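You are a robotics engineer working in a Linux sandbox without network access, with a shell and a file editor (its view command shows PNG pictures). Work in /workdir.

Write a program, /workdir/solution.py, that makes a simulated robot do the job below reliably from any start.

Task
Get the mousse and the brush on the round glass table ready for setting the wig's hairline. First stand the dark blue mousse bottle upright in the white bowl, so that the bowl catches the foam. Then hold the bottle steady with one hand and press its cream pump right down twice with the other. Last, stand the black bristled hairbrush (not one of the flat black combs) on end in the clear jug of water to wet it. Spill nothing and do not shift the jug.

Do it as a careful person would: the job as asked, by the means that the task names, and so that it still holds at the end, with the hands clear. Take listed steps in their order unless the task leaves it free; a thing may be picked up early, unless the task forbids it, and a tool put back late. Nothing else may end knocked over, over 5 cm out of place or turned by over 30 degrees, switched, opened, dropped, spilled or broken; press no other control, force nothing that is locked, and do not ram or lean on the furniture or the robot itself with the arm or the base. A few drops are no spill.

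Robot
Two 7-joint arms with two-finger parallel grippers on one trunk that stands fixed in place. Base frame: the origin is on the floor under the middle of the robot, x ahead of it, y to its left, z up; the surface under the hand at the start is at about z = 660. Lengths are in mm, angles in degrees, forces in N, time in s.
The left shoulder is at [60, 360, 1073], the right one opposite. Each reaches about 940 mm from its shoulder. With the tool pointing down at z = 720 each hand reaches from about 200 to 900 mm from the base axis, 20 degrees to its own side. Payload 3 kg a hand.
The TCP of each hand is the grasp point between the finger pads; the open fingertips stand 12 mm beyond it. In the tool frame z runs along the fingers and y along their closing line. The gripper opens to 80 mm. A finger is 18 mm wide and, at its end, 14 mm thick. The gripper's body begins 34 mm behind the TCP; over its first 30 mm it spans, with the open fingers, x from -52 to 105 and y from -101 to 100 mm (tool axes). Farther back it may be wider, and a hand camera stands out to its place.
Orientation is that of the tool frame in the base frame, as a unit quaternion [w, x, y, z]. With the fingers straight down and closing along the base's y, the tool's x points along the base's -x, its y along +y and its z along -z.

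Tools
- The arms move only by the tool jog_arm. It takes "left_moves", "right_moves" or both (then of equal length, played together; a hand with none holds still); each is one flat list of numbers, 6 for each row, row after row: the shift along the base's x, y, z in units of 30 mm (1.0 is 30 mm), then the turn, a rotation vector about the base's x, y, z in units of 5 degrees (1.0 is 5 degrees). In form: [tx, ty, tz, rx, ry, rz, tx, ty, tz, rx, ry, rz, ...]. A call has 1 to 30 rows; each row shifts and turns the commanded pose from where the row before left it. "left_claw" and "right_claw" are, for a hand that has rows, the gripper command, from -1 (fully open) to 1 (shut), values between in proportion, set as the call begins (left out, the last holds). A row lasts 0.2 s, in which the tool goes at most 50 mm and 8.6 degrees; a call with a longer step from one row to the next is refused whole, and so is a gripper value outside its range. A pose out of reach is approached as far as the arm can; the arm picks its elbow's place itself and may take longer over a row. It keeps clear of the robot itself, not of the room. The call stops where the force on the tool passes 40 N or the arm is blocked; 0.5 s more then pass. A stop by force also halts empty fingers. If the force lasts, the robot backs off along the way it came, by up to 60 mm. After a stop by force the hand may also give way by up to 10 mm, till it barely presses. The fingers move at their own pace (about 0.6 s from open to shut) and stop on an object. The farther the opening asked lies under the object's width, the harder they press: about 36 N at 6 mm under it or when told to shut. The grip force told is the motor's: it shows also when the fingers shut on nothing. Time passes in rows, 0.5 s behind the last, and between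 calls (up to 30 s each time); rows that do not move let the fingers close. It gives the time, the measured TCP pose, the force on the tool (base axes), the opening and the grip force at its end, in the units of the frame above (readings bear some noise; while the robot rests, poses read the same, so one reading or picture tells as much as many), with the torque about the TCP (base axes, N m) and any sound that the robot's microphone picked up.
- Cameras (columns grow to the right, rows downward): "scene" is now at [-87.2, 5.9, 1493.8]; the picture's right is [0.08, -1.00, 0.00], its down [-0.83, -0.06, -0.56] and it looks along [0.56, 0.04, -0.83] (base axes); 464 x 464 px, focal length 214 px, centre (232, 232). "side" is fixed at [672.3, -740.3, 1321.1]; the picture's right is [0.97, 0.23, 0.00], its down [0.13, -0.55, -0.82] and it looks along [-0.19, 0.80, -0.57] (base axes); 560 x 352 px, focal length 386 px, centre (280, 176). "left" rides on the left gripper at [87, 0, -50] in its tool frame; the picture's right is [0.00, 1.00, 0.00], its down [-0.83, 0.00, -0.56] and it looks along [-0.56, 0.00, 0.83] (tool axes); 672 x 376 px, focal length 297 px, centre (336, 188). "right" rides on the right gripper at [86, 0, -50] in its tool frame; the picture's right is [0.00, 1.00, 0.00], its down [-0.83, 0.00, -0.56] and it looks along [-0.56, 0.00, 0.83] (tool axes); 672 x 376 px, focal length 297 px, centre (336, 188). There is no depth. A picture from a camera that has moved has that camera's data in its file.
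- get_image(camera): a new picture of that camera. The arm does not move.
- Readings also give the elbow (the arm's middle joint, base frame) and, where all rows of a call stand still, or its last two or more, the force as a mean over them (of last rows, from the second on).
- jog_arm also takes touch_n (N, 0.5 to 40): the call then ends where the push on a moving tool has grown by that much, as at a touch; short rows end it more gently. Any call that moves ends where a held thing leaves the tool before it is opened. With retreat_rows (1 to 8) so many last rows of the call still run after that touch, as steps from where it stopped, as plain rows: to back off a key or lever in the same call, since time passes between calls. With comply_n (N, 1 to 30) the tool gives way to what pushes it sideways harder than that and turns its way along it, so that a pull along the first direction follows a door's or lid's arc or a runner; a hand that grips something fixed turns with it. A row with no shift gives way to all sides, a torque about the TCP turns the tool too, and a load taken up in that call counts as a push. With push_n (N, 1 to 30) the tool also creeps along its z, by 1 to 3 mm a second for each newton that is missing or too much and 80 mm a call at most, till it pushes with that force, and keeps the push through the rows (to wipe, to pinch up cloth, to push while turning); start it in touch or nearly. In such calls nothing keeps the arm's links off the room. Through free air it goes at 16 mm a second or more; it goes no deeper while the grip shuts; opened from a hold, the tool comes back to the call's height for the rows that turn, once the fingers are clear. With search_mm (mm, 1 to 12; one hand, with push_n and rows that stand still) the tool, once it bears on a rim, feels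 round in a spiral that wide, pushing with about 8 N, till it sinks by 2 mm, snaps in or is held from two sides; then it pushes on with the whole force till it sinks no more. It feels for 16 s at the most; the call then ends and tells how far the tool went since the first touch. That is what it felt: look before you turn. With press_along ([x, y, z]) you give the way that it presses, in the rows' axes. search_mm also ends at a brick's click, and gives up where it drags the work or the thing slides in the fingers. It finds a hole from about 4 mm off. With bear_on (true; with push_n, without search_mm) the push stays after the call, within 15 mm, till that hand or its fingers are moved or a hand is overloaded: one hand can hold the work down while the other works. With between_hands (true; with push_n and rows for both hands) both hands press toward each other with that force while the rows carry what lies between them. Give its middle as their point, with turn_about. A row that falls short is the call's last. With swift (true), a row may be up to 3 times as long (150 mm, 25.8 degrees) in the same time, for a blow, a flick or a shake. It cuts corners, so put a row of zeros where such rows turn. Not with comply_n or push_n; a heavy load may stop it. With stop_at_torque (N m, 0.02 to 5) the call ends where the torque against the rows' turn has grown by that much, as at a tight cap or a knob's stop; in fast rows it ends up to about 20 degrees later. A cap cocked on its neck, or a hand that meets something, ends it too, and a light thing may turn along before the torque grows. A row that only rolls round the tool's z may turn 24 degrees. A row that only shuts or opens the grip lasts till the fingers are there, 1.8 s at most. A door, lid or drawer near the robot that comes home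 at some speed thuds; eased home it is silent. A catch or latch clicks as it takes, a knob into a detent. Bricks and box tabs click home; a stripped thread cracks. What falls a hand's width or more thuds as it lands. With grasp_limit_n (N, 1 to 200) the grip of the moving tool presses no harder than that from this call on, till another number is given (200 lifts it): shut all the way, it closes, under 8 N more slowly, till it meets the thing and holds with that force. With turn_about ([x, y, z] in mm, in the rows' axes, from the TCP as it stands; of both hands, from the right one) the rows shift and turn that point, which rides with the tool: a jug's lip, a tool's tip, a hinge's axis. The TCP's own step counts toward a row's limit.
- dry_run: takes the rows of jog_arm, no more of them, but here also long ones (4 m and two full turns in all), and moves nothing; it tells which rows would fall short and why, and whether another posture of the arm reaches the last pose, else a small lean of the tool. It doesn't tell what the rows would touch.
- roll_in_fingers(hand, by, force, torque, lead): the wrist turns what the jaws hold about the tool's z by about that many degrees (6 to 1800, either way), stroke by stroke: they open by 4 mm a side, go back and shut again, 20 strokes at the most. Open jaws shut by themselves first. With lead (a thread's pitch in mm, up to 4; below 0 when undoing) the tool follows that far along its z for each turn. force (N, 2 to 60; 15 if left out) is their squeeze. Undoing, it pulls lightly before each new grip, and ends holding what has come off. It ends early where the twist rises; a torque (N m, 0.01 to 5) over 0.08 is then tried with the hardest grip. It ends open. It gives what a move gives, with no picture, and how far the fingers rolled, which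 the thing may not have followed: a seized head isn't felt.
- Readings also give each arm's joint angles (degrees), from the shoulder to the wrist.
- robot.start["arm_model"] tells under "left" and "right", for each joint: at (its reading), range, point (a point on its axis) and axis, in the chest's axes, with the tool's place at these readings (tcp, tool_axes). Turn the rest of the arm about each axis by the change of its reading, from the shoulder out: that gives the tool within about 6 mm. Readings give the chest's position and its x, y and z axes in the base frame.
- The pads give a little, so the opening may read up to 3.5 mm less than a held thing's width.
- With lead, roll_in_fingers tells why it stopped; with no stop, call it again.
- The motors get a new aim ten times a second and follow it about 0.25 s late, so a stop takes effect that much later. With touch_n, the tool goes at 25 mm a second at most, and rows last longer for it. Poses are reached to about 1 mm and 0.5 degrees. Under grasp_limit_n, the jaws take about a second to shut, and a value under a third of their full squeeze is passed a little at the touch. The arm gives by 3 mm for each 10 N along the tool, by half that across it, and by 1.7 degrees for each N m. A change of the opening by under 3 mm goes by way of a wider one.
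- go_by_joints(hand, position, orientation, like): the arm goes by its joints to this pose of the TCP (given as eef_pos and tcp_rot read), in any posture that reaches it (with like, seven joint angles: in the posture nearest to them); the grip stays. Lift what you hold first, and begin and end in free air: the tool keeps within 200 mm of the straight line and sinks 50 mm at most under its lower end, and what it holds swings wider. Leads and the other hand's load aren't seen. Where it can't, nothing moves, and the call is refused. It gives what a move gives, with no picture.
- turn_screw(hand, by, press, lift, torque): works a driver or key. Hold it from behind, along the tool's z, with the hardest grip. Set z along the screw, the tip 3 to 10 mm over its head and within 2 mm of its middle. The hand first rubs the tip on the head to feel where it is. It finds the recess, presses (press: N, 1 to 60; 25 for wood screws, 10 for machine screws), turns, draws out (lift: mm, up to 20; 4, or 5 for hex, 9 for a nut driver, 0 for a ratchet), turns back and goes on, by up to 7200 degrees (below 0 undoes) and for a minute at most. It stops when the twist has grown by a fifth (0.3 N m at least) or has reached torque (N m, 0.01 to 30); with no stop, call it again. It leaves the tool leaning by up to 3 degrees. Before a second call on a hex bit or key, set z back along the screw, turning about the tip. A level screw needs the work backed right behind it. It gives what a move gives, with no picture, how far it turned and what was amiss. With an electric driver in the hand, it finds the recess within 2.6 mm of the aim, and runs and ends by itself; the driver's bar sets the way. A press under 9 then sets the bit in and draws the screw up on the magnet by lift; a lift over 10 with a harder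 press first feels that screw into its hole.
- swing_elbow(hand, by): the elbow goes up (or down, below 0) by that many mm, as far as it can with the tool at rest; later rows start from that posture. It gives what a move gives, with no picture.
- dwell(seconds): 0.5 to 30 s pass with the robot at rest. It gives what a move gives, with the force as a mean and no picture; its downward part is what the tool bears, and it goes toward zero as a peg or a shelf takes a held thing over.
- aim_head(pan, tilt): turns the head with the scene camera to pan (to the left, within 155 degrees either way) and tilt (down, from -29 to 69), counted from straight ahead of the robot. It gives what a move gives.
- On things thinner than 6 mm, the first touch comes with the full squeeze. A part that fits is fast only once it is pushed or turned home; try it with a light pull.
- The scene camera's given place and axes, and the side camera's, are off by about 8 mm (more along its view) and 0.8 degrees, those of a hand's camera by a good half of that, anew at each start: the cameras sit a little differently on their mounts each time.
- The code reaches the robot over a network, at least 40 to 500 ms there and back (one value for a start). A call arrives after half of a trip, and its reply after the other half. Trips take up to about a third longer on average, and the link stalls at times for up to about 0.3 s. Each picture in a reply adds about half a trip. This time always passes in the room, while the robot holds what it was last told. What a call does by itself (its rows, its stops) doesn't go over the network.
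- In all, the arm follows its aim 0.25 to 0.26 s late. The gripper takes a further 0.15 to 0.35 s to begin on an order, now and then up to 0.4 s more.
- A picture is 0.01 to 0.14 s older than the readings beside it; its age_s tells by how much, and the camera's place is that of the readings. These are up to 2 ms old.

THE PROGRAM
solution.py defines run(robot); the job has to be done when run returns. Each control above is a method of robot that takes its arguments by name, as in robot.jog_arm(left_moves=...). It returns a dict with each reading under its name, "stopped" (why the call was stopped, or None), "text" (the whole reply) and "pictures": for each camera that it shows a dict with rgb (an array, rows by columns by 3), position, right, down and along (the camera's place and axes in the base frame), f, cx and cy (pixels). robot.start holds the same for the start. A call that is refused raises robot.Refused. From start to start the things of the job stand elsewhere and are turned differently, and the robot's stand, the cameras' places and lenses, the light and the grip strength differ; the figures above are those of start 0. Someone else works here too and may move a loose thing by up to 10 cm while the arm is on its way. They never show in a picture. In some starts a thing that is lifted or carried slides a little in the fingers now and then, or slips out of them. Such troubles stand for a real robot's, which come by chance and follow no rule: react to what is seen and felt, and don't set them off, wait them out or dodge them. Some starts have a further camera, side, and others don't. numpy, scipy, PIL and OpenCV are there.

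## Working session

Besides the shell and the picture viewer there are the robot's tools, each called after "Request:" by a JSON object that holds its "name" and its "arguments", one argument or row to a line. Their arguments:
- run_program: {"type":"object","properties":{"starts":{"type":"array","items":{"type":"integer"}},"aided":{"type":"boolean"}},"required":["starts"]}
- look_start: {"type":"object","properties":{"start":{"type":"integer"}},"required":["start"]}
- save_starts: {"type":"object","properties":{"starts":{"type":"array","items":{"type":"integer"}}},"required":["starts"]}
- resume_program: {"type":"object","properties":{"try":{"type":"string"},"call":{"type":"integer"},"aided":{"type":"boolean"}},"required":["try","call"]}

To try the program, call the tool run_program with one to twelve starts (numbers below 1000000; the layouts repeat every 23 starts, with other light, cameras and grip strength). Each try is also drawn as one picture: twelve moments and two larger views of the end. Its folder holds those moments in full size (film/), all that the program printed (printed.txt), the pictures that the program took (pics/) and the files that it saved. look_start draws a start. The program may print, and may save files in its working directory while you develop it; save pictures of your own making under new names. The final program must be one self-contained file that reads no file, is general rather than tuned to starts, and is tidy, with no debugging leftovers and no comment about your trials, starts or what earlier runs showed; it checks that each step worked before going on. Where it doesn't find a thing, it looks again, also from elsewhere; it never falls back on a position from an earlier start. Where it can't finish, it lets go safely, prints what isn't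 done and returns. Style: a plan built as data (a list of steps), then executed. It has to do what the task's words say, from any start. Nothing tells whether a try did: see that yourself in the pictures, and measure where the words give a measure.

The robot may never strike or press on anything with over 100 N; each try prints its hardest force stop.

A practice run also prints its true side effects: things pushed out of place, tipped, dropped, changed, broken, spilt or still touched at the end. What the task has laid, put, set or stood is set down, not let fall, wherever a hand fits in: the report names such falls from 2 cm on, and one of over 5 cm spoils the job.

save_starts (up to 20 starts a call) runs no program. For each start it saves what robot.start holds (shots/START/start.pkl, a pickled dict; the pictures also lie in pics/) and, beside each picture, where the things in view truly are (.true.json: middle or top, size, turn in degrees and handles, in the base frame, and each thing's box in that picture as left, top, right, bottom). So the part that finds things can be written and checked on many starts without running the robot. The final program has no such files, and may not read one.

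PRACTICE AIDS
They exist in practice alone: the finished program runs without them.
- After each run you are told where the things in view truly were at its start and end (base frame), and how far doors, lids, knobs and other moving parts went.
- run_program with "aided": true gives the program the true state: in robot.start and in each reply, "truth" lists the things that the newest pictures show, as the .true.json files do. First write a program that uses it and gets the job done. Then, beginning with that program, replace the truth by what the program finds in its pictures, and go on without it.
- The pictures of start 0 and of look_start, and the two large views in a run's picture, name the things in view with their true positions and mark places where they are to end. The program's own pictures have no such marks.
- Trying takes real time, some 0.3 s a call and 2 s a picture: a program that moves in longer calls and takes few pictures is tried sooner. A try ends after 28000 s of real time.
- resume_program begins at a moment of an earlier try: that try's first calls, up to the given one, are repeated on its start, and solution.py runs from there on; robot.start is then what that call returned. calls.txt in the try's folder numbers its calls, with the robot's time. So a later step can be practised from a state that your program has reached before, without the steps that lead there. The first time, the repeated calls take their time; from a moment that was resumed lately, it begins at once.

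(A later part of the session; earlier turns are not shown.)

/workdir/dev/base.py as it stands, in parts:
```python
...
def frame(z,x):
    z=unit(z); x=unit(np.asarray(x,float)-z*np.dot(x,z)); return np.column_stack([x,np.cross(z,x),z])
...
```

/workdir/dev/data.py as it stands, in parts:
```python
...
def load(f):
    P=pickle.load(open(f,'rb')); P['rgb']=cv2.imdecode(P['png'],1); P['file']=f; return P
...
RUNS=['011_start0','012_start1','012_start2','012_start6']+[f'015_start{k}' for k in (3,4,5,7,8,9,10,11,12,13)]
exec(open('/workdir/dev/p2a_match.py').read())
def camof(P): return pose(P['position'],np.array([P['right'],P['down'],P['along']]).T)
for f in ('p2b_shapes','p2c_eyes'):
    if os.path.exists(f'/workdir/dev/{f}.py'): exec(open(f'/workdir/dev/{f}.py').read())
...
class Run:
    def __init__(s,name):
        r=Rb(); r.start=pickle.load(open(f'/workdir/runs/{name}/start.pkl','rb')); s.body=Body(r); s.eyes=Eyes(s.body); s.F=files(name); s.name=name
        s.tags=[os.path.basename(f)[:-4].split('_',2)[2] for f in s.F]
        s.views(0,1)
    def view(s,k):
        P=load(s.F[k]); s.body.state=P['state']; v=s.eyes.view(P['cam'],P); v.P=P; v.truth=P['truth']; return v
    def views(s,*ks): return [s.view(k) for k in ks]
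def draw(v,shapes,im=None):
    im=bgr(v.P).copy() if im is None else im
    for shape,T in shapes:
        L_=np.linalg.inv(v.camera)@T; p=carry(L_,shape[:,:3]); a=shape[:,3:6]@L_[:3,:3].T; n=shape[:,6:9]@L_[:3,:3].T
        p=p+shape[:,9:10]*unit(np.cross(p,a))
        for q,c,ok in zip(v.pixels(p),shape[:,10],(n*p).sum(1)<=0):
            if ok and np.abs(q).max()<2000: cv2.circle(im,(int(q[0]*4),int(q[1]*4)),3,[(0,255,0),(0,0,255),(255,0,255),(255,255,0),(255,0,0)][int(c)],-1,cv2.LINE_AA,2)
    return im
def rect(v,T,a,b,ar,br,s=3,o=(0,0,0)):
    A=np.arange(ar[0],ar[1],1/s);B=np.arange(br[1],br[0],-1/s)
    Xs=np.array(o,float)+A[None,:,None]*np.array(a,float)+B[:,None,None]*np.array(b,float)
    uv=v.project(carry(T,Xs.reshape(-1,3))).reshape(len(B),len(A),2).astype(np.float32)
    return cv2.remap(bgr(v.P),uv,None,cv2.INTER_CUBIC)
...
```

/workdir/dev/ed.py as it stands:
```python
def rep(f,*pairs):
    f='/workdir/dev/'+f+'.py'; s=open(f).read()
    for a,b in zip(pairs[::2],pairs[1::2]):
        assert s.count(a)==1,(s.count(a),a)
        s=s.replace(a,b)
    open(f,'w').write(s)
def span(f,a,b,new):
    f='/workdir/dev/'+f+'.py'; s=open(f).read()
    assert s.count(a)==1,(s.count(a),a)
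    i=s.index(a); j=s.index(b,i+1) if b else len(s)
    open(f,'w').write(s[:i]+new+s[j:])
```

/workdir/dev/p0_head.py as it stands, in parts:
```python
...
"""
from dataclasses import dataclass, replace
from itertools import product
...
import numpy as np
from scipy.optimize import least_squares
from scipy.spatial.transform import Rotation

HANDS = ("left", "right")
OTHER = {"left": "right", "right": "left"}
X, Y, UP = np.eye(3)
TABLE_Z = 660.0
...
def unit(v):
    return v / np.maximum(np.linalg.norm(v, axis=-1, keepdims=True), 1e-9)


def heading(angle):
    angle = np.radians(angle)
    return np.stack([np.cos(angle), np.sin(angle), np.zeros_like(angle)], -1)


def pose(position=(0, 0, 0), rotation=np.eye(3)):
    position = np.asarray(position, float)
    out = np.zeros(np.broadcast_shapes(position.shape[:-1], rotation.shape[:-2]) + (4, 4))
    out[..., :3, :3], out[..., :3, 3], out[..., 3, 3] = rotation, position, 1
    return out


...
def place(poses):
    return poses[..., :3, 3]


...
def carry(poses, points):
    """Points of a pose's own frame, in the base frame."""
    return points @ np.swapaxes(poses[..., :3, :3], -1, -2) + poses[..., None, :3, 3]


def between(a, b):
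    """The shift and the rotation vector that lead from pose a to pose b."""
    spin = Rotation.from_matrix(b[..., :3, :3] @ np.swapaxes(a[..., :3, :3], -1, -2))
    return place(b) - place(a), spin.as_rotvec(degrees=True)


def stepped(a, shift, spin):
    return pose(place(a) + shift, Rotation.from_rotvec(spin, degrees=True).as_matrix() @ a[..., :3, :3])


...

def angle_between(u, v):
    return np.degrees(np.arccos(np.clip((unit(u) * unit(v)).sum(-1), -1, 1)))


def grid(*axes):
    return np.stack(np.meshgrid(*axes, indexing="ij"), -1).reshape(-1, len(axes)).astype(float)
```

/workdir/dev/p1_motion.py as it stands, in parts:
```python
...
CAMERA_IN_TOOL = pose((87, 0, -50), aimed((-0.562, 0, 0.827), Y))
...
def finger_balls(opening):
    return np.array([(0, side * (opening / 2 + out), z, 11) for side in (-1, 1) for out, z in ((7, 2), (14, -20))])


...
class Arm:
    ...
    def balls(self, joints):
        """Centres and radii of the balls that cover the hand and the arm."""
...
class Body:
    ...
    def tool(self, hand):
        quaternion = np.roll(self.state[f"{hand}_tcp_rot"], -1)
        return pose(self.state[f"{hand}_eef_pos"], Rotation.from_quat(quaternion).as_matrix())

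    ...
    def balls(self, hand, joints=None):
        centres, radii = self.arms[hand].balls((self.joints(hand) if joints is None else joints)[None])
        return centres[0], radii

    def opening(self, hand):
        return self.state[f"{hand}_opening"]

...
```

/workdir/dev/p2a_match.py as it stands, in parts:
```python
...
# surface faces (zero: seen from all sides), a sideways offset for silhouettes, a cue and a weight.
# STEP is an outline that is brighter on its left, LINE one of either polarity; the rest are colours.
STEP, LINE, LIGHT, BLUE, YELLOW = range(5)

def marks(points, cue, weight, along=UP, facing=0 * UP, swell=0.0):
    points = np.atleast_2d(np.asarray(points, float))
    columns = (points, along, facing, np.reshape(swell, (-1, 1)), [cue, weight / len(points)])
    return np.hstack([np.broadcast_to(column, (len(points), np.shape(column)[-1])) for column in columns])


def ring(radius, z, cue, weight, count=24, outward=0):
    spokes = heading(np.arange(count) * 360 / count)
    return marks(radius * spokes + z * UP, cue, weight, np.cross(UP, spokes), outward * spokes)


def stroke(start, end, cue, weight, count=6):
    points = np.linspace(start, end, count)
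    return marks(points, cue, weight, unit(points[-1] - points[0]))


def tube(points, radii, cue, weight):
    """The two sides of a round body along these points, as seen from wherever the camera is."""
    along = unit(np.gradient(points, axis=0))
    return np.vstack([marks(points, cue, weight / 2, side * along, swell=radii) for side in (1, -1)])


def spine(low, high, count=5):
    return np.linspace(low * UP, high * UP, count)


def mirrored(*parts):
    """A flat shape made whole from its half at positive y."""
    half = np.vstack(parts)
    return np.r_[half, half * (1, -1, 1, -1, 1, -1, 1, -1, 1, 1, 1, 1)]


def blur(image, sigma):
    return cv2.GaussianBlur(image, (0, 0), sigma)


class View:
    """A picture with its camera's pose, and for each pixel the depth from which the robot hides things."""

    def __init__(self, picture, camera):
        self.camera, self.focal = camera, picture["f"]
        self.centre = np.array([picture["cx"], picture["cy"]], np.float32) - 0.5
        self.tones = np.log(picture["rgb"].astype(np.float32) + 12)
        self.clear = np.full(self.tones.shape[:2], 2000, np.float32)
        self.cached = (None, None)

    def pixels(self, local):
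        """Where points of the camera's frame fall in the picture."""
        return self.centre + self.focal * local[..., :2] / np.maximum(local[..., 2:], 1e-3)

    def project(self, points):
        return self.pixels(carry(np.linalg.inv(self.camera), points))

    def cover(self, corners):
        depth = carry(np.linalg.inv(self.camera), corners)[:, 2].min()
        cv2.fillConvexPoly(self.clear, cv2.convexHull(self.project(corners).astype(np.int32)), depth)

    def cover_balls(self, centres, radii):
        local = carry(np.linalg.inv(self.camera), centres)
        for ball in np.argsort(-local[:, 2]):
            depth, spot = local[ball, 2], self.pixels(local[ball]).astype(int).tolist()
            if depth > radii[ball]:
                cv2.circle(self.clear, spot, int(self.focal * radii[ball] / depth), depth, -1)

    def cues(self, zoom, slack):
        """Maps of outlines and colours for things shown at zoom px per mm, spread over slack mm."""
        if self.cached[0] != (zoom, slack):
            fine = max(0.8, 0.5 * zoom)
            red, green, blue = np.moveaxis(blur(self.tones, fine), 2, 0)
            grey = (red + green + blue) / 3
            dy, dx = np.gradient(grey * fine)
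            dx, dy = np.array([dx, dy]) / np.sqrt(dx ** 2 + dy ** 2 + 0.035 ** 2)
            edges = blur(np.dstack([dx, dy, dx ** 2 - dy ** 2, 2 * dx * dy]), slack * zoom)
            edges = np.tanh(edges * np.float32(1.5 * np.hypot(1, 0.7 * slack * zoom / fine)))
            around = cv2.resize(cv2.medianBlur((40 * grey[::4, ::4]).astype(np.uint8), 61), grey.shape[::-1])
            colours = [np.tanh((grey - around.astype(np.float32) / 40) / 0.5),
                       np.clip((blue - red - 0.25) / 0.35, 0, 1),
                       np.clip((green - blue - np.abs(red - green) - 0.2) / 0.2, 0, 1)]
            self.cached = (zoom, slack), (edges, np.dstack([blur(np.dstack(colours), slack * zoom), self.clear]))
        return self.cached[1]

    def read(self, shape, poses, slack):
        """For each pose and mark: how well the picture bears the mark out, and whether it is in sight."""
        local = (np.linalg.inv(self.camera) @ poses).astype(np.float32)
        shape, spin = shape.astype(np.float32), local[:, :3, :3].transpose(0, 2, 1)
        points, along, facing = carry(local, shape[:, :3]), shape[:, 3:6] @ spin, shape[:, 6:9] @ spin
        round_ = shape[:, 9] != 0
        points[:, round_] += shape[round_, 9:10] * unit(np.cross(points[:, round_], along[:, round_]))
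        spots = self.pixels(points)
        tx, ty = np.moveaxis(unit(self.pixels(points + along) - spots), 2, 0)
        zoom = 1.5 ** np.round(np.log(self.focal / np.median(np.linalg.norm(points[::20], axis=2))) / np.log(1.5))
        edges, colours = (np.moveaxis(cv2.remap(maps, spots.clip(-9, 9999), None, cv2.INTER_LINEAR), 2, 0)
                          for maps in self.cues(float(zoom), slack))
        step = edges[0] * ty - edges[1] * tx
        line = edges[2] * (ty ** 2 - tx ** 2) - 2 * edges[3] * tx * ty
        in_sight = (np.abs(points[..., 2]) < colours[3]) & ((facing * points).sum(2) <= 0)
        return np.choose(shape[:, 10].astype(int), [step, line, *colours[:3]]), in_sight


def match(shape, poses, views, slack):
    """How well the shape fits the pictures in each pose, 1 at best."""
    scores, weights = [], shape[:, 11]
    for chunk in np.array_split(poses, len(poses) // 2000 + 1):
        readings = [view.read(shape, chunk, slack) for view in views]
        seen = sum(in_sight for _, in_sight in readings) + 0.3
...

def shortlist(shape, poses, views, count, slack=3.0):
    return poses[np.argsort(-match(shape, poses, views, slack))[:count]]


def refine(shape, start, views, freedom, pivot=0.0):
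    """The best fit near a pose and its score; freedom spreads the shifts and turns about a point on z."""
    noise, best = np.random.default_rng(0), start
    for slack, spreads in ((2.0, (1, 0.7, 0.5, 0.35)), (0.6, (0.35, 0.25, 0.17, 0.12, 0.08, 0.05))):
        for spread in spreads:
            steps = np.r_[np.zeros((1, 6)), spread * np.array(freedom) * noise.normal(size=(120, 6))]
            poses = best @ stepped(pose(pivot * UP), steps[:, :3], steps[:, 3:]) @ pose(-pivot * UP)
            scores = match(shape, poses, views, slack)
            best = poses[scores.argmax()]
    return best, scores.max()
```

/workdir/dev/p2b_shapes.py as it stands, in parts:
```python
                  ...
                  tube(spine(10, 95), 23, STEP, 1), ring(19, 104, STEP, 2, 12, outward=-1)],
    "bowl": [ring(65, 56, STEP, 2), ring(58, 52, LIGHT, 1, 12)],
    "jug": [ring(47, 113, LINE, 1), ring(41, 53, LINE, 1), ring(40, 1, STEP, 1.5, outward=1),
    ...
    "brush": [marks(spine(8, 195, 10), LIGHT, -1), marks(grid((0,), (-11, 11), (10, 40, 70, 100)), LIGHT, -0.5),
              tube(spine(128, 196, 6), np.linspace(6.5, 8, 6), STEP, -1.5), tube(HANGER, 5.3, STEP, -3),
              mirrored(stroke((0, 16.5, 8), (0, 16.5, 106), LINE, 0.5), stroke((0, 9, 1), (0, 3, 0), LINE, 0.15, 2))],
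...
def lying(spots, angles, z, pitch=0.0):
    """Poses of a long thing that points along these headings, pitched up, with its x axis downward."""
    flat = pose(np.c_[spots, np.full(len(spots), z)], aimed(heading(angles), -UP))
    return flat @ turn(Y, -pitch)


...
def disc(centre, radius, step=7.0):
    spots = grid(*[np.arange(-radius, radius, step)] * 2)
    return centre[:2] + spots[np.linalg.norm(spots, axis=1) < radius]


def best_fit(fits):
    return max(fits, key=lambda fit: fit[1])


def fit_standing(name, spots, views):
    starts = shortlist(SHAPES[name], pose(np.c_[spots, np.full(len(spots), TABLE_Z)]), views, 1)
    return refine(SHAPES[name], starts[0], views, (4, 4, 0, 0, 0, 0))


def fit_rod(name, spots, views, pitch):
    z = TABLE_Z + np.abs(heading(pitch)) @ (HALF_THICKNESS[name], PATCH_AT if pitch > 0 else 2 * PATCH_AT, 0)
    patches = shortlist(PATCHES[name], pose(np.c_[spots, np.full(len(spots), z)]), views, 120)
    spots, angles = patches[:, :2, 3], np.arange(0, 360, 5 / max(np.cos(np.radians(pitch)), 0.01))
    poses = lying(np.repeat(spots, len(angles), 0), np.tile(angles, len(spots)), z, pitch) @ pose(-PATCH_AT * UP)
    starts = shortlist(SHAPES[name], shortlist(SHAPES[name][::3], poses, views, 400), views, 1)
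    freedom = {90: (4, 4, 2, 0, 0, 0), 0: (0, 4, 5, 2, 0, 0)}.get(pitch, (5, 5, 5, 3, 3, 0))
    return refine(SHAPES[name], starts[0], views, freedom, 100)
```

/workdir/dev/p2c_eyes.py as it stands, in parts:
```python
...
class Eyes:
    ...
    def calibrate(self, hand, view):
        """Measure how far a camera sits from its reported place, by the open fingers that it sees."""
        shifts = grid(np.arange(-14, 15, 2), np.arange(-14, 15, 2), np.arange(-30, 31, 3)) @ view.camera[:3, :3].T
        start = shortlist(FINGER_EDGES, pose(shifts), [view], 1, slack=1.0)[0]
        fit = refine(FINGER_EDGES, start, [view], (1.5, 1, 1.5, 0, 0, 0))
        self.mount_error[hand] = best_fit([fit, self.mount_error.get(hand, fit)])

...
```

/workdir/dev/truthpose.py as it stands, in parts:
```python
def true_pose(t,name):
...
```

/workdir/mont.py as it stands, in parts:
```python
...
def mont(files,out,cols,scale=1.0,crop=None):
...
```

View /workdir/v/m.png

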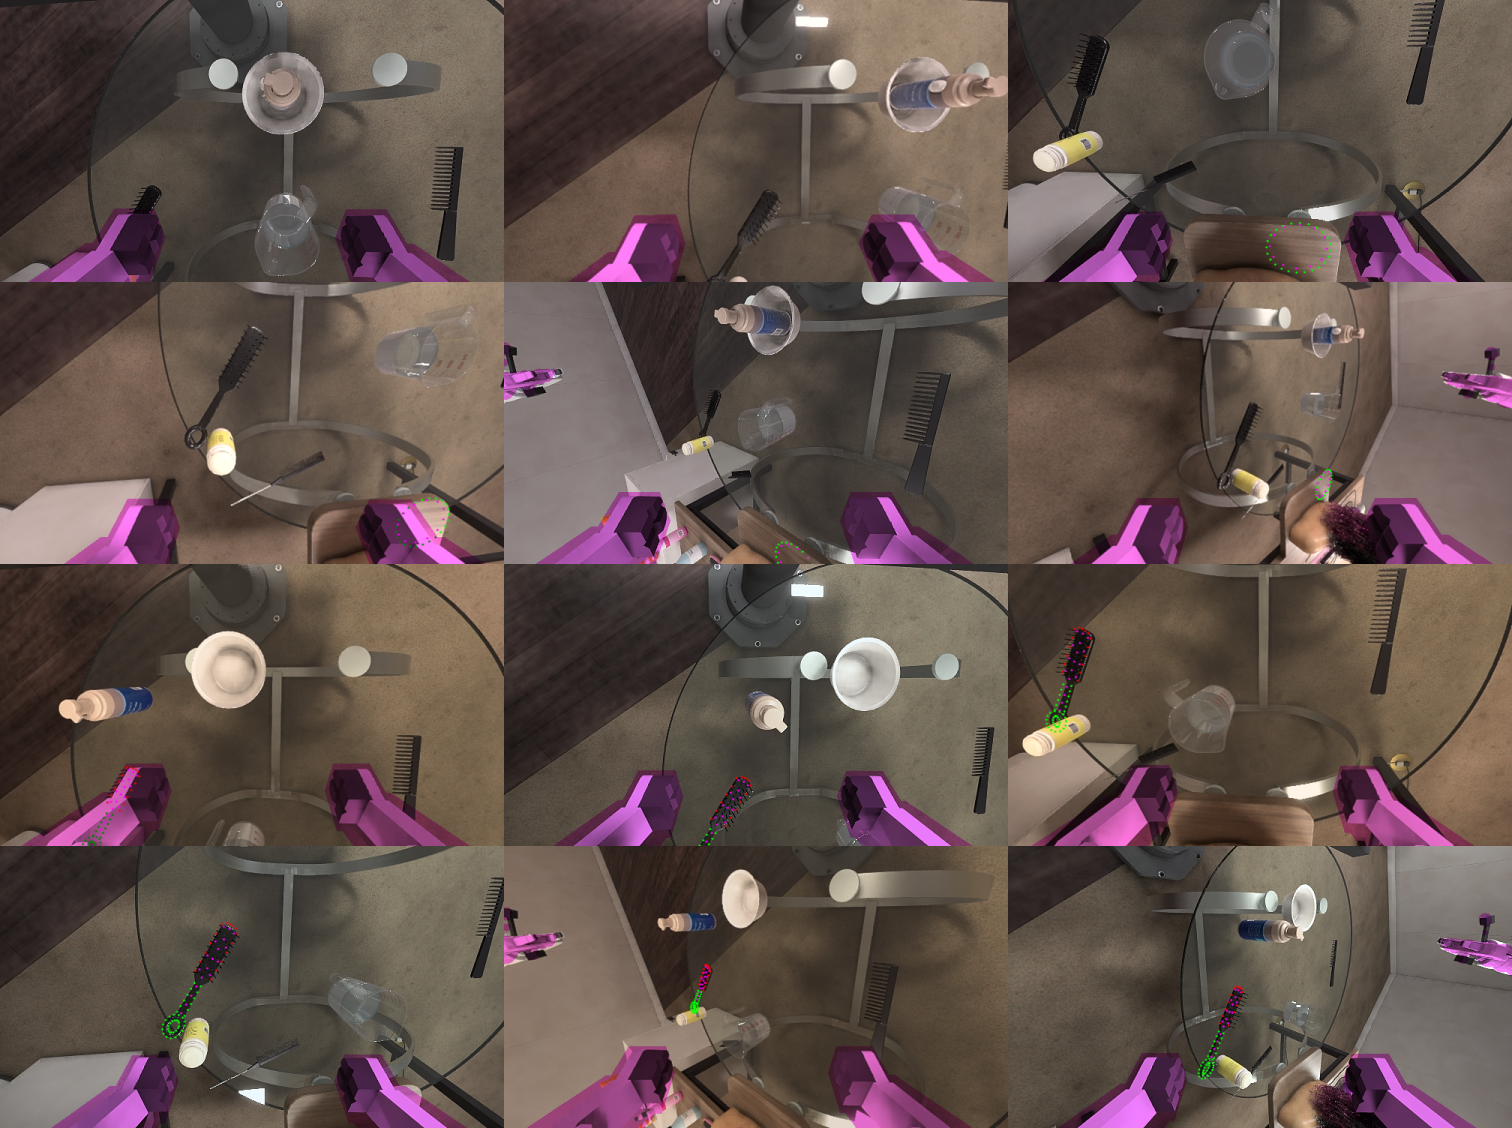

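```bash
cd /workdir/dev && python3 - <<'E'
from ed import *
span('p2a_match','def refine(',None,'''def climb(score, start, freedom, pivot=0.0):
    """The best pose near the start and its score; freedom spreads the shifts and the turns about a point on z."""
    noise, best = np.random.default_rng(0), start
    for slack, spreads in ((2.0, (1, 0.7, 0.5, 0.35)), (0.8, (0.35, 0.25, 0.17, 0.12, 0.07))):
        for spread in spreads:
            steps = spread * np.array(freedom) * noise.normal(size=(20 * np.count_nonzero(freedom), 6))
            steps[0] = 0
            poses = best @ stepped(pose(pivot * UP), steps[:, :3], steps[:, 3:]) @ pose(-pivot * UP)
            scores = score(poses, slack)
            best = poses[scores.argmax()]
    return best, scores.max()


def best_fit(fits):
    return max(fits, key=lambda fit: fit[1])


def fit_shape(shape, poses, views, freedom, pivot=0.0, tries=4):
    """Polish the best few distinct candidate poses; give the winner and its score."""
    poses, fits = shortlist(shape, poses, views, None), []
    while len(poses) and len(fits) < tries:
        fits.append(climb(lambda near, slack: match(shape, near, views, slack), poses[0], freedom, pivot))
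        poses = poses[displacement(poses, poses[0]) > 25]
    return best_fit(fits)


''')
rep('p2a_match','self.cached = (None, None)','self.maps = {}','if self.cached[0] != (zoom, slack):','if (zoom, slack) not in self.maps:',
'self.cached = (zoom, slack), (edges,','self.maps[zoom, slack] = (edges,','return self.cached[1]','return self.maps[zoom, slack]')
rep('p0_head','''def angle_between''','''def displacement(a, b):
    """How far a thing's foot or top is moved from one pose to the other."""
    ends = np.array([(0, 0, 0), (0, 0, 170)])
    return np.linalg.norm(carry(a, ends) - carry(b, ends), axis=-1).max(-1)


def angle_between''','from scipy.optimize import least_squares\n','')
span('p2b_shapes','def best_fit',None,'''def fit_standing(name, spots, views):
    return fit_shape(SHAPES[name], pose(np.c_[spots, np.full(len(spots), TABLE_Z)]), views, (4, 4, 0, 0, 0, 0))


def fit_rod(name, spots, views, pitch):
    z = TABLE_Z + np.abs(heading(pitch)) @ (HALF_THICKNESS[name], PATCH_AT if pitch > 0 else 2 * PATCH_AT, 0)
    patches = shortlist(PATCHES[name], pose(np.c_[spots, np.full(len(spots), z)]), views, 160)
    spots, angles = patches[:, :2, 3], np.arange(0, 360, 5 / max(np.cos(np.radians(pitch)), 0.01))
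    poses = lying(np.repeat(spots, len(angles), 0), np.tile(angles, len(spots)), z, pitch) @ pose(-PATCH_AT * UP)
    freedom = {90: (4, 4, 2, 0, 0, 0), 0: (0, 4, 5, 2, 0, 0)}.get(pitch, (5, 5, 5, 3, 3, 0))
    return fit_shape(SHAPES[name], shortlist(SHAPES[name][::3], poses, views, 800), views, freedom, 100)


''')
rep('p2b_shapes','[ring(65, 56, STEP, 2), ring(58, 52, LIGHT, 1, 12)]','[ring(65, 56, STEP, 2), ring(64.5, 56, LINE, 1.5), ring(60, 54, LIGHT, 1, 12)]',
'''tube(HANGER, 5.3, STEP, -3),''','''tube(HANGER, 5.3, STEP, -4),
              marks(HANGER[::2], LIGHT, -0.7), marks(spine(221, 233, 3), LIGHT, 0.7),''')
rep('p2c_eyes','fit = refine(FINGER_EDGES, start, [view], (1.5, 1, 1.5, 0, 0, 0))','fit = fit_shape(FINGER_EDGES, start, [view], (1.5, 1, 1.5, 0, 0, 0))','slack=1.0)[0]','slack=1.0)')
E
cat > /tmp/c8.py <<'E'
exec(open('/workdir/dev/data.py').read())
for r in RUNS[int(sys.argv[1])::2]:
    R=Run(r); k=0; o=r[9:]; t=time.time()
    while k<len(R.F)-1:
        tag=R.tags[k]
        n={'stand_bottle-approach':'bottle','pick_brush-approach':'brush','stand_bottle-set_into':'bowl','stand_brush-set_into':'jug'}.get(tag)
        if not n: k+=1; continue
        vs=R.views(k,k+1); T=true_pose(vs[-1].truth,n)
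        A,a=R.eyes.fit(n,vs,disc(place(T)+3,130))
        o+=f' {n[:3]}{k} {displacement(A,T):.0f}/{a*100:.0f}'; k+=2
    print(o,round(time.time()-t),flush=True)
E
cat > /workdir/par.sh <<'E'
#!/bin/bash
export OMP_NUM_THREADS=1; cd /workdir; (python3 $1 0 ${@:2} > /tmp/o0 2>&1 & python3 $1 1 ${@:2} > /tmp/o1 2>&1; wait); cat /tmp/o0 /tmp/o1
E
chmod +x ../par.sh; ../par.sh /tmp/c8.py
```

```text
0 bot6 6/45 bot8 1/43 bow12 1/45 bow14 1/44 bow16 0/40 bow18 1/39 bru30 2/51 bru32 4/55 jug34 83/21 jug36 82/22 jug38 83/22 jug40 79/27 3
2 bot6 3/54 bot8 2/56 bow12 2/43 bow14 3/43 bow16 3/37 bow18 3/32 bru30 4/50 bru32 5/57 bru40 3/45 bru42 6/41 jug44 118/22 jug46 116/21 jug48 104/22 jug50 118/27 4
3 bot6 3/40 bot8 3/38 bow12 1/44 bow14 1/43 bow16 2/42 bow18 2/36 bru30 16/45 bru32 10/38 bru40 9/44 bru42 20/44 bru50 18/35 bru52 49/22 bru60 15/25 bru62 255/35 bru70 40/29 bru72 261/24 jug74 7/39 jug76 8/38 jug78 11/39 jug80 8/45 6
5 bot6 6/41 bot8 3/39 bow12 4/55 bow14 4/53 bow16 5/52 bow18 5/44 bru30 7/55 bru32 8/63 bru40 10/45 bru42 11/46 jug44 6/19 jug46 106/19 jug48 7/19 jug50 64/25 4
8 bot6 8/38 bot8 3/42 bow12 2/44 bow14 2/44 bow16 3/31 bow18 3/33 1
10 bot6 4/38 bot8 2/40 bow12 4/54 bow14 4/44 bow16 4/40 bow18 4/43 bru30 4/52 bru32 5/63 bru40 50/25 bru42 7/34 bru50 9/44 bru52 10/40 bru60 5/46 bru62 10/43 jug64 4/41 jug66 5/41 jug68 4/38 jug70 4/30 5
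12 bot6 4/31 bot8 2/35 bow12 5/49 bow14 4/50 bow16 5/39 bow18 5/33 bru30 180/31 bru32 16/37 bru40 9/36 bru42 4/43 jug44 90/28 jug46 90/28 jug48 90/26 jug50 88/20 4
1 bot6 5/37 bot8 4/40 bow12 2/51 bow14 3/55 bow16 2/48 bow18 2/45 bru30 5/45 bru32 10/37 bru40 4/54 bru42 6/54 bru50 9/48 bru52 7/46 jug54 8/25 jug56 8/24 jug58 88/28 jug60 59/27 5
6 bot6 8/30 bot8 1/29 bow12 5/39 bow14 5/46 bow16 5/45 bow18 7/47 bru30 11/42 bru32 4/66 bru40 4/57 bru42 7/52 bru50 4/56 bru52 3/56 bru60 8/42 bru62 86/30 jug64 6/28 jug66 6/27 jug68 8/25 jug70 6/26 6
4 bot6 4/32 bot8 3/39 bow12 3/44 bow14 3/41 bow16 103/22 bow18 3/33 bru30 8/59 bru32 8/62 bru40 17/42 bru42 12/46 bru50 12/39 bru52 6/41 jug54 13/38 jug56 13/39 jug58 12/34 jug60 62/29 4
7 bot6 4/42 bot8 4/43 bow12 3/51 bow14 2/47 bow16 3/50 bow18 3/43 bru30 8/39 bru32 5/42 bru40 8/46 bru42 5/50 bru50 9/27 bru52 32/27 jug54 5/46 jug56 4/46 jug58 5/45 jug60 6/36 4
9 bot6 4/53 bot8 4/47 bow12 1/45 bow14 1/47 bow16 1/49 bow18 1/38 bru30 19/31 bru32 25/32 bru40 21/36 bru42 8/44 jug44 103/21 jug46 102/22 jug48 69/19 jug50 77/18 5
11 bot6 2/29 bot8 2/40 bow12 5/56 bow14 4/61 bow16 4/51 bow18 5/48 bru30 5/56 bru32 5/59 bru40 2/47 bru42 7/54 jug44 123/23 jug46 122/21 jug48 70/21 jug50 131/24 4
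13 bot6 2/49 bot8 1/56 bow12 1/48 bow14 1/49 bow16 2/49 bow18 1/38 bru30 3/35 bru32 16/36 bru40 4/36 bru42 13/35 bru50 4/46 bru52 5/54 bru60 15/36 bru62 6/40 jug64 3/47 jug66 3/45 jug68 3/44 jug70 3/39 5
```

```bash
cd /workdir && cat > dev/ov.py <<'E'
exec(open('/workdir/dev/data.py').read())
# ov.py scale cols run:k:name[:fit] ...
ims=[]
for a in sys.argv[3:]:
    r,k,n,*fit=a.split(':'); k=int(k); r=[x for x in RUNS if x.endswith('start'+r)][-1] if r.isdigit() else r
    R=Run(r); vs=R.views(k,k+1); T=true_pose(vs[-1].truth,n); A=T
    if fit:
        A,s=R.eyes.fit(n,vs,disc(place(T)+3,130)); print(a,place(np.linalg.inv(T)@A),between(T,A)[1],round(s,2),[match(SHAPES[n],np.array([T,A]),[v],.8).round(2).tolist() for v in vs])
    for v in vs:
        im=draw(v,[(SHAPES[n],A)]); im[...,1][v.clear<1999]//=2; ims.append(im)
mont(ims,'v/m.png',int(sys.argv[2]),float(sys.argv[1]))
E
python3 dev/ov.py 1 2 9:32:brush:f 13:32:brush:f 9:44:jug 4:54:jug
```

```text
9:32:brush:f [-0.5 23.6 -6.7] [ 0.   0.  -5.9] 0.32 [[0.12, 0.23], [0.09, 0.34]]
13:32:brush:f [-0.5 14.9 -5.8] [-0.   0.  -3.8] 0.36 [[0.2, 0.24], [0.28, 0.4]]
```

View /workdir/v/m.png

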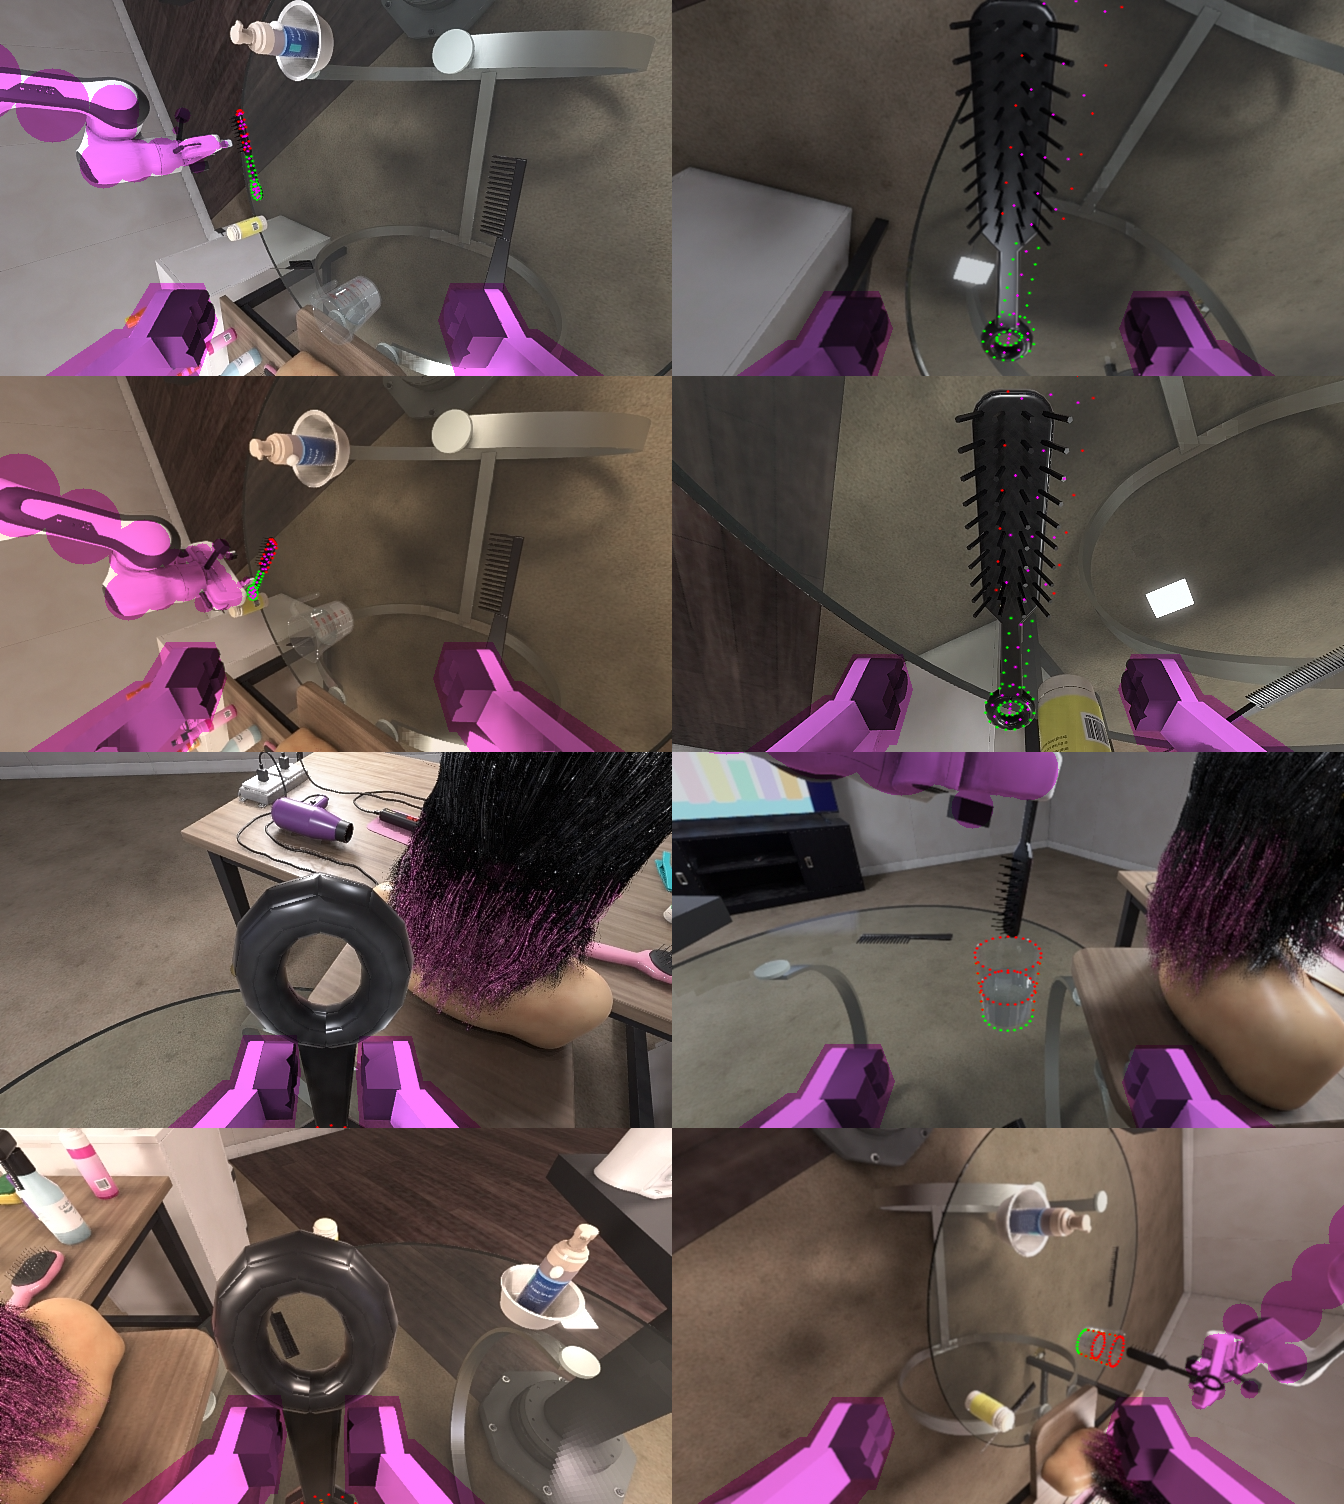

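```bash
cd /workdir/dev && python3 - <<'E'
from ed import *
rep('p2a_match','''# STEP is an outline that is brighter on its left, LINE one of either polarity; the rest are colours.
STEP, LINE, LIGHT, BLUE, YELLOW = range(5)''','''# STEP is an outline that is brighter on its left, TINT one that is bluer there, LINE any outline.
STEP, TINT, LINE, LIGHT, BLUE, YELLOW = range(6)''','''class View:''','''def slopes(image, scale):
    """The gradient's x and y, levelled off where it is steeper than scale."""
    dy, dx = np.gradient(image)
    return np.array([dx, dy]) / np.sqrt(dx ** 2 + dy ** 2 + scale ** 2)


class View:''')
span('p2a_match','    def cues(','def shortlist','''    def cues(self, zoom, slack):
        """Maps of outlines and colours for things shown at zoom px per mm, spread over slack mm."""
        if (zoom, slack) not in self.maps:
            fine = max(0.9, 0.5 * zoom)
            red, green, blue = np.moveaxis(blur(self.tones, fine), 2, 0)
            grey = (red + green + blue) / 3
            dx, dy = slopes(grey, 0.03 / fine)
            edges = np.dstack([dx, dy, *slopes(blur(blue - red, fine), 0.015 / fine), dx ** 2 - dy ** 2, 2 * dx * dy])
            edges = np.tanh(blur(edges, slack * zoom) * np.float32(1.3 * np.hypot(1, 0.7 * slack * zoom / fine)))
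            around = cv2.resize(cv2.medianBlur((40 * grey[::4, ::4]).astype(np.uint8), 61), grey.shape[::-1])
            colours = np.dstack([np.tanh((grey - around.astype(np.float32) / 40) / 0.5),
                                 np.clip((blue - red - 0.15) / 0.3, 0, 1),
                                 np.clip((green - blue - np.abs(red - green) - 0.2) / 0.2, 0, 1)])
            self.maps[zoom, slack] = np.dstack([edges, blur(colours, slack * zoom), self.clear])
        return self.maps[zoom, slack]

    def read(self, shape, poses, slack):
        """For each pose and mark: how well the picture bears the mark out, and how much it has to say on it."""
        local = (np.linalg.inv(self.camera) @ poses).astype(np.float32)
        shape, spin = shape.astype(np.float32), local[:, :3, :3].transpose(0, 2, 1)
        points, along, facing = carry(local, shape[:, :3]), shape[:, 3:6] @ spin, shape[:, 6:9] @ spin
        round_ = shape[:, 9] != 0
        points[:, round_] += shape[round_, 9:10] * unit(np.cross(points[:, round_], along[:, round_]))
        spots, distances = self.pixels(points), np.linalg.norm(points.mean(1), axis=1, keepdims=True).clip(70, 600)
        tx, ty = np.moveaxis(unit(self.pixels(points + along) - spots), 2, 0)
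        maps = self.cues(1.5 ** round(np.log(self.focal / np.median(distances)) / np.log(1.5)), slack)
        dx, dy, tint_x, tint_y, cos2, sin2, *colours, clear = np.moveaxis(
            cv2.remap(maps, spots.clip(-9, 9999), None, cv2.INTER_LINEAR), 2, 0)
        outlines = [dx * ty - dy * tx, tint_x * ty - tint_y * tx, cos2 * (ty ** 2 - tx ** 2) - 2 * sin2 * tx * ty]
        in_sight = (np.abs(points[..., 2]) < clear) & ((facing * points).sum(2) <= 0)
        return np.choose(shape[:, 10].astype(int), outlines + colours), in_sight * (400 / distances.clip(150)) ** 2


def match(shape, poses, views, slack):
    """How well the shape fits the pictures in each pose, 1 at best."""
    scores, weights = [], shape[:, 11]
    for chunk in np.array_split(poses, len(poses) // 1000 + 1):
        readings = [view.read(shape, chunk, slack) for view in views]
        support = sum(value * say for value, say in readings) / (sum(say for _, say in readings) + 0.2)
        scores.append(support @ weights / np.abs(weights).sum())
    return np.concatenate(scores)


''')
E
cat > p2c_eyes.py <<'E'
FINGER_EDGES = mirrored(stroke((9, 49.2, 11), (9, 49.2, -3), STEP, 1), stroke((9, 54, -3), (9, 54, 11), STEP, 1),
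                        stroke((9, 53, 12), (9, 50, 12), STEP, 1), stroke((9, 61.5, -12.3), (9, 56, -4.2), STEP, 1))
FINGER_PARTS = [grid((-10, 10), (-1, 15.5), (-6, 13.5)),
                np.r_[grid((-11, 11), (0, 17), (-2,)), grid((-13, 13), (15, 40), (-34,))]]


class Eyes:
    """The cameras on the two hands, and how far each sits from its reported place."""

    def __init__(self, body):
        self.body = body
        self.errors = {hand: pose() for hand in HANDS}

    def look(self, hands=HANDS):
        return [self.view(hand, self.body.robot.get_image(camera=hand)["pictures"][hand]) for hand in hands]

    def view(self, hand, picture):
        other = OTHER[hand]
        fingers, (centres, radii) = finger_balls(self.body.opening(other)), self.body.balls(other)
        other_arm = np.r_[centres, carry(self.body.tool(other), fingers[:, :3])], np.r_[radii, fingers[:, 3]]
        own_fingers = [(part + self.body.opening(hand) / 2 * Y) * (1, side, 1)
                       for part, side in product(FINGER_PARTS, (-1, 1))]
        view = View(picture, hand, self.body.tool(hand), own_fingers, other_arm)
        view.mount(self.errors[hand])
        return view

    def correct(self, hand, error, views):
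        self.errors[hand] = self.errors[hand] @ error
        for view in views:
            view.mount(self.errors[hand])

    def calibrate_places(self, views):
        """Shift each camera so that its open fingers are seen where they are."""
        for hand in HANDS:
            own = [view for view in views if view.hand == hand]
            bare = [view.in_tool_frame() for view in own[:3]]
            across = np.arange(-14, 15, 2)
            shifts = pose(grid(across, across, np.arange(-30, 31, 3)) @ CAMERA_IN_TOOL[:3, :3].T)
            start = shortlist(FINGER_EDGES, shifts, bare, 1, slack=0.8)
            self.correct(hand, fit_shape(FINGER_EDGES, start, bare, (1.5, 1, 1.5, 0, 0, 0))[0], own)

    def calibrate_turns(self, views, things):
        """Turn each camera about the fingertips so that its pictures agree best on the things."""
        for hand in HANDS:
            own = [view for view in views if view.hand == hand]

            def agreement(errors, slack):
                return sum(match(SHAPES[name], view.tool @ errors @ np.linalg.inv(view.tool) @ thing, [view], slack)
                           for view in own for name, thing in things.items())

            self.correct(hand, climb(agreement, pose(), (0, 0, 0, 0.5, 0.5, 0.5))[0], own)
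E
python3 - <<'E'
from ed import *
span('p2a_match','class View:','    def cues','''class View:
    """A hand camera's picture, its pose, and for each pixel the depth from which the robot hides things."""

    def __init__(self, picture, hand, tool, own_fingers, other_arm):
        self.hand, self.tool, self.own_fingers, self.other_arm = hand, tool, own_fingers, other_arm
        self.reported = pose(picture["position"], np.array([picture["right"], picture["down"], picture["along"]]).T)
        self.focal, self.centre = float(picture["f"]), np.array([picture["cx"], picture["cy"]], np.float32) - 0.5
        self.tones = np.log(picture["rgb"].astype(np.float32) + 12)
        self.camera = self.clear = self.maps = None

    def reset(self, camera):
        self.camera, self.clear, self.maps = camera, np.full(self.tones.shape[:2], 2000, np.float32), {}

    def mount(self, error):
        """Place the camera, given how far it sits from its reported place in the tool frame."""
        self.reset(self.tool @ np.linalg.inv(self.tool @ error) @ self.reported)
        centres, radii = carry(np.linalg.inv(self.camera), self.other_arm[0]), self.other_arm[1]
        for centre, radius in sorted(zip(centres, radii), key=lambda ball: -ball[0][2]):
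            if centre[2] > radius:
                spot = self.pixels(centre).astype(int).tolist()
                cv2.circle(self.clear, spot, int(self.focal * radius / centre[2]), centre[2], -1)
        for part in self.own_fingers:
            corners = carry(np.linalg.inv(self.camera) @ self.tool, part)
            cv2.fillConvexPoly(self.clear, cv2.convexHull(self.pixels(corners).astype(np.int32)), corners[:, 2].min())

    def in_tool_frame(self):
        """The same picture with the tool frame for its world and the fingers left in sight."""
        view = copy(self)
        view.reset(np.linalg.inv(self.tool) @ self.camera)
        return view

    def pixels(self, local):
        """Where points of the camera's frame fall in the picture."""
        return self.centre + self.focal * local[..., :2] / np.maximum(local[..., 2:], 1e-3)

''')
rep('p0_head','from dataclasses','from copy import copy\nfrom dataclasses')
rep('data','        s.views(0,1)\n','''        f=f'/workdir/runs/{name}/cal.pkl'
        if cal and os.path.exists(f): s.eyes.errors=pickle.load(open(f,'rb'))
        else: s.eyes.calibrate_places(s.views(*range(6)))
''','def __init__(s,name):','def __init__(s,name,cal=True):','uv=v.project(carry(T,Xs.reshape(-1,3)))','uv=v.pixels(carry(np.linalg.inv(v.camera)@T,Xs.reshape(-1,3)))')
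E
cat > /tmp/c9.py <<'E'
exec(open('/workdir/dev/data.py').read())
np.set_printoptions(precision=2)
FR={'brush':(0,3,3,1,0,0)}
N=('table','wax stick','bowl','jug','bottle','brush')
for r in RUNS[int(sys.argv[1])::2]:
    R=Run(r,False); vs=R.views(*range(6)); tr={n:true_pose(vs[-1].truth,n) for n in N}; th=dict(tr); o=r[9:]; t=time.time()
    rot=lambda:np.concatenate([between(pose(),R.eyes.errors[h])[1] for h in HANDS])
    for it in range(4):
        th={n:fit_shape(SHAPES[n],th[n][None],vs,FR.get(n,(3,3,0,0,0,0)),100)[0] for n in N}
        o+=' |'+' '.join(f'{displacement(th[n],tr[n]):.0f}' for n in N[1:])
        if it<3: R.eyes.calibrate_turns(vs,th)
    a=rot(); t=time.time()-t
    R.eyes.calibrate_turns(vs,{n:tr[n] for n in N[1:5]})
    print(o,a,rot(),place(np.linalg.inv(tr['brush'])@th['brush']),round(t),flush=True)
E
../par.sh /tmp/c9.py
```

```text
0 |3 2 3 2 5 |3 2 3 2 3 |2 1 2 2 2 |2 1 2 2 2 [-0.11 -0.1  -0.21  0.09  0.33  0.  ] [-0.2   0.14 -0.07  0.17  0.4  -0.29] [ 0.    0.61 -0.07] 4
2 |3 2 3 0 5 |3 1 3 0 4 |2 1 3 0 4 |2 0 3 1 4 [-0.25 -0.25 -0.03 -0.06  0.16  0.4 ] [-0.23 -0.2   0.34 -0.1   0.19  0.45] [-0.   0.6 -3.8] 5
3 |3 2 4 2 9 |2 1 3 2 6 |2 1 2 1 6 |2 1 1 1 6 [ 0.19  0.23  0.41 -0.22 -0.04  0.22] [ 0.12  0.43  0.53 -0.18  0.15  0.25] [-0.    3.34 -4.51] 4
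5 |4 3 5 4 8 |4 3 6 4 7 |4 3 5 3 7 |4 3 5 4 7 [ 0.08 -0.05 -0.06 -0.11  0.19  0.14] [-0.04  0.3   0.22 -0.17  0.63 -0.2 ] [ 0.    0.57 -6.45] 5
8 |2 1 3 3 4 |2 2 3 3 4 |2 2 3 3 5 |2 2 3 3 5 [ 0.47 -0.15 -0.   -0.36  0.03  0.4 ] [ 0.46 -0.    0.42 -0.14  0.22  0.42] [-0.   -2.09 -4.12] 4
10 |2 2 2 3 3 |3 2 1 3 4 |2 1 1 1 4 |1 1 1 0 3 [-0.55 -0.08 -0.25  0.37  0.06 -0.2 ] [-0.61 -0.06 -0.14  0.36 -0.14 -0.43] [-0.   -0.15 -2.55] 5
12 |4 2 2 2 1 |3 2 2 1 2 |3 2 2 1 2 |3 2 2 0 2 [-0.78 -0.02  0.17  0.23 -0.16  0.09] [-0.68 -0.11 -0.03  0.12 -0.41  0.02] [-0.    0.47 -1.22] 5
1 |3 3 2 1 3 |2 3 2 1 3 |2 2 2 1 3 |2 2 1 0 3 [-0.28 -0.18 -0.07  0.46 -0.25  0.28] [-0.23 -0.3   0.1   0.52 -0.53  0.16] [-0.    1.   -2.63] 5
6 |1 2 1 2 4 |1 1 2 1 3 |1 1 2 1 3 |1 1 3 1 3 [-0.26 -0.41  0.16  0.23  0.21  0.3 ] [-0.26 -0.38  0.31  0.28 -0.02 -0.18] [ 0.   -1.92 -2.56] 4
4 |7 4 5 6 6 |5 4 5 5 7 |4 3 5 5 7 |4 3 5 5 6 [ 0.31 -0.11  0.16 -0.13  0.44 -0.06] [ 0.29  0.46  0.37 -0.16  0.83 -0.13] [-0.   -2.82 -5.37] 4
7 |3 2 2 1 3 |3 1 1 1 3 |2 1 1 1 3 |2 1 1 1 3 [ 0.27 -0.27 -0.07  0.15  0.14 -0.35] [ 0.3  -0.39 -0.11  0.28 -0.1  -0.65] [-0.   -0.36 -2.25] 4
9 |1 1 2 0 3 |0 0 2 2 4 |1 1 2 2 4 |1 1 2 2 4 [-0.29  0.27 -0.14  0.19 -0.08  0.13] [-0.29  0.39 -0.1   0.1  -0.14 -0.07] [-0.    1.91 -3.63] 5
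11 |2 2 0 1 2 |2 2 0 1 2 |2 2 0 1 3 |1 2 0 1 3 [-0.44  0.2   0.12  0.14 -0.34 -0.02] [-0.56  0.17  0.2   0.1  -0.47 -0.27] [-0.    0.8  -2.67] 4
13 |2 2 1 6 4 |2 1 1 3 4 |2 1 1 2 4 |2 1 1 2 4 [-0.58 -0.12  0.19  0.   -0.07  0.13] [-0.67 -0.03  0.25 -0.   -0.02 -0.24] [-0.   -0.45 -3.86] 5
```

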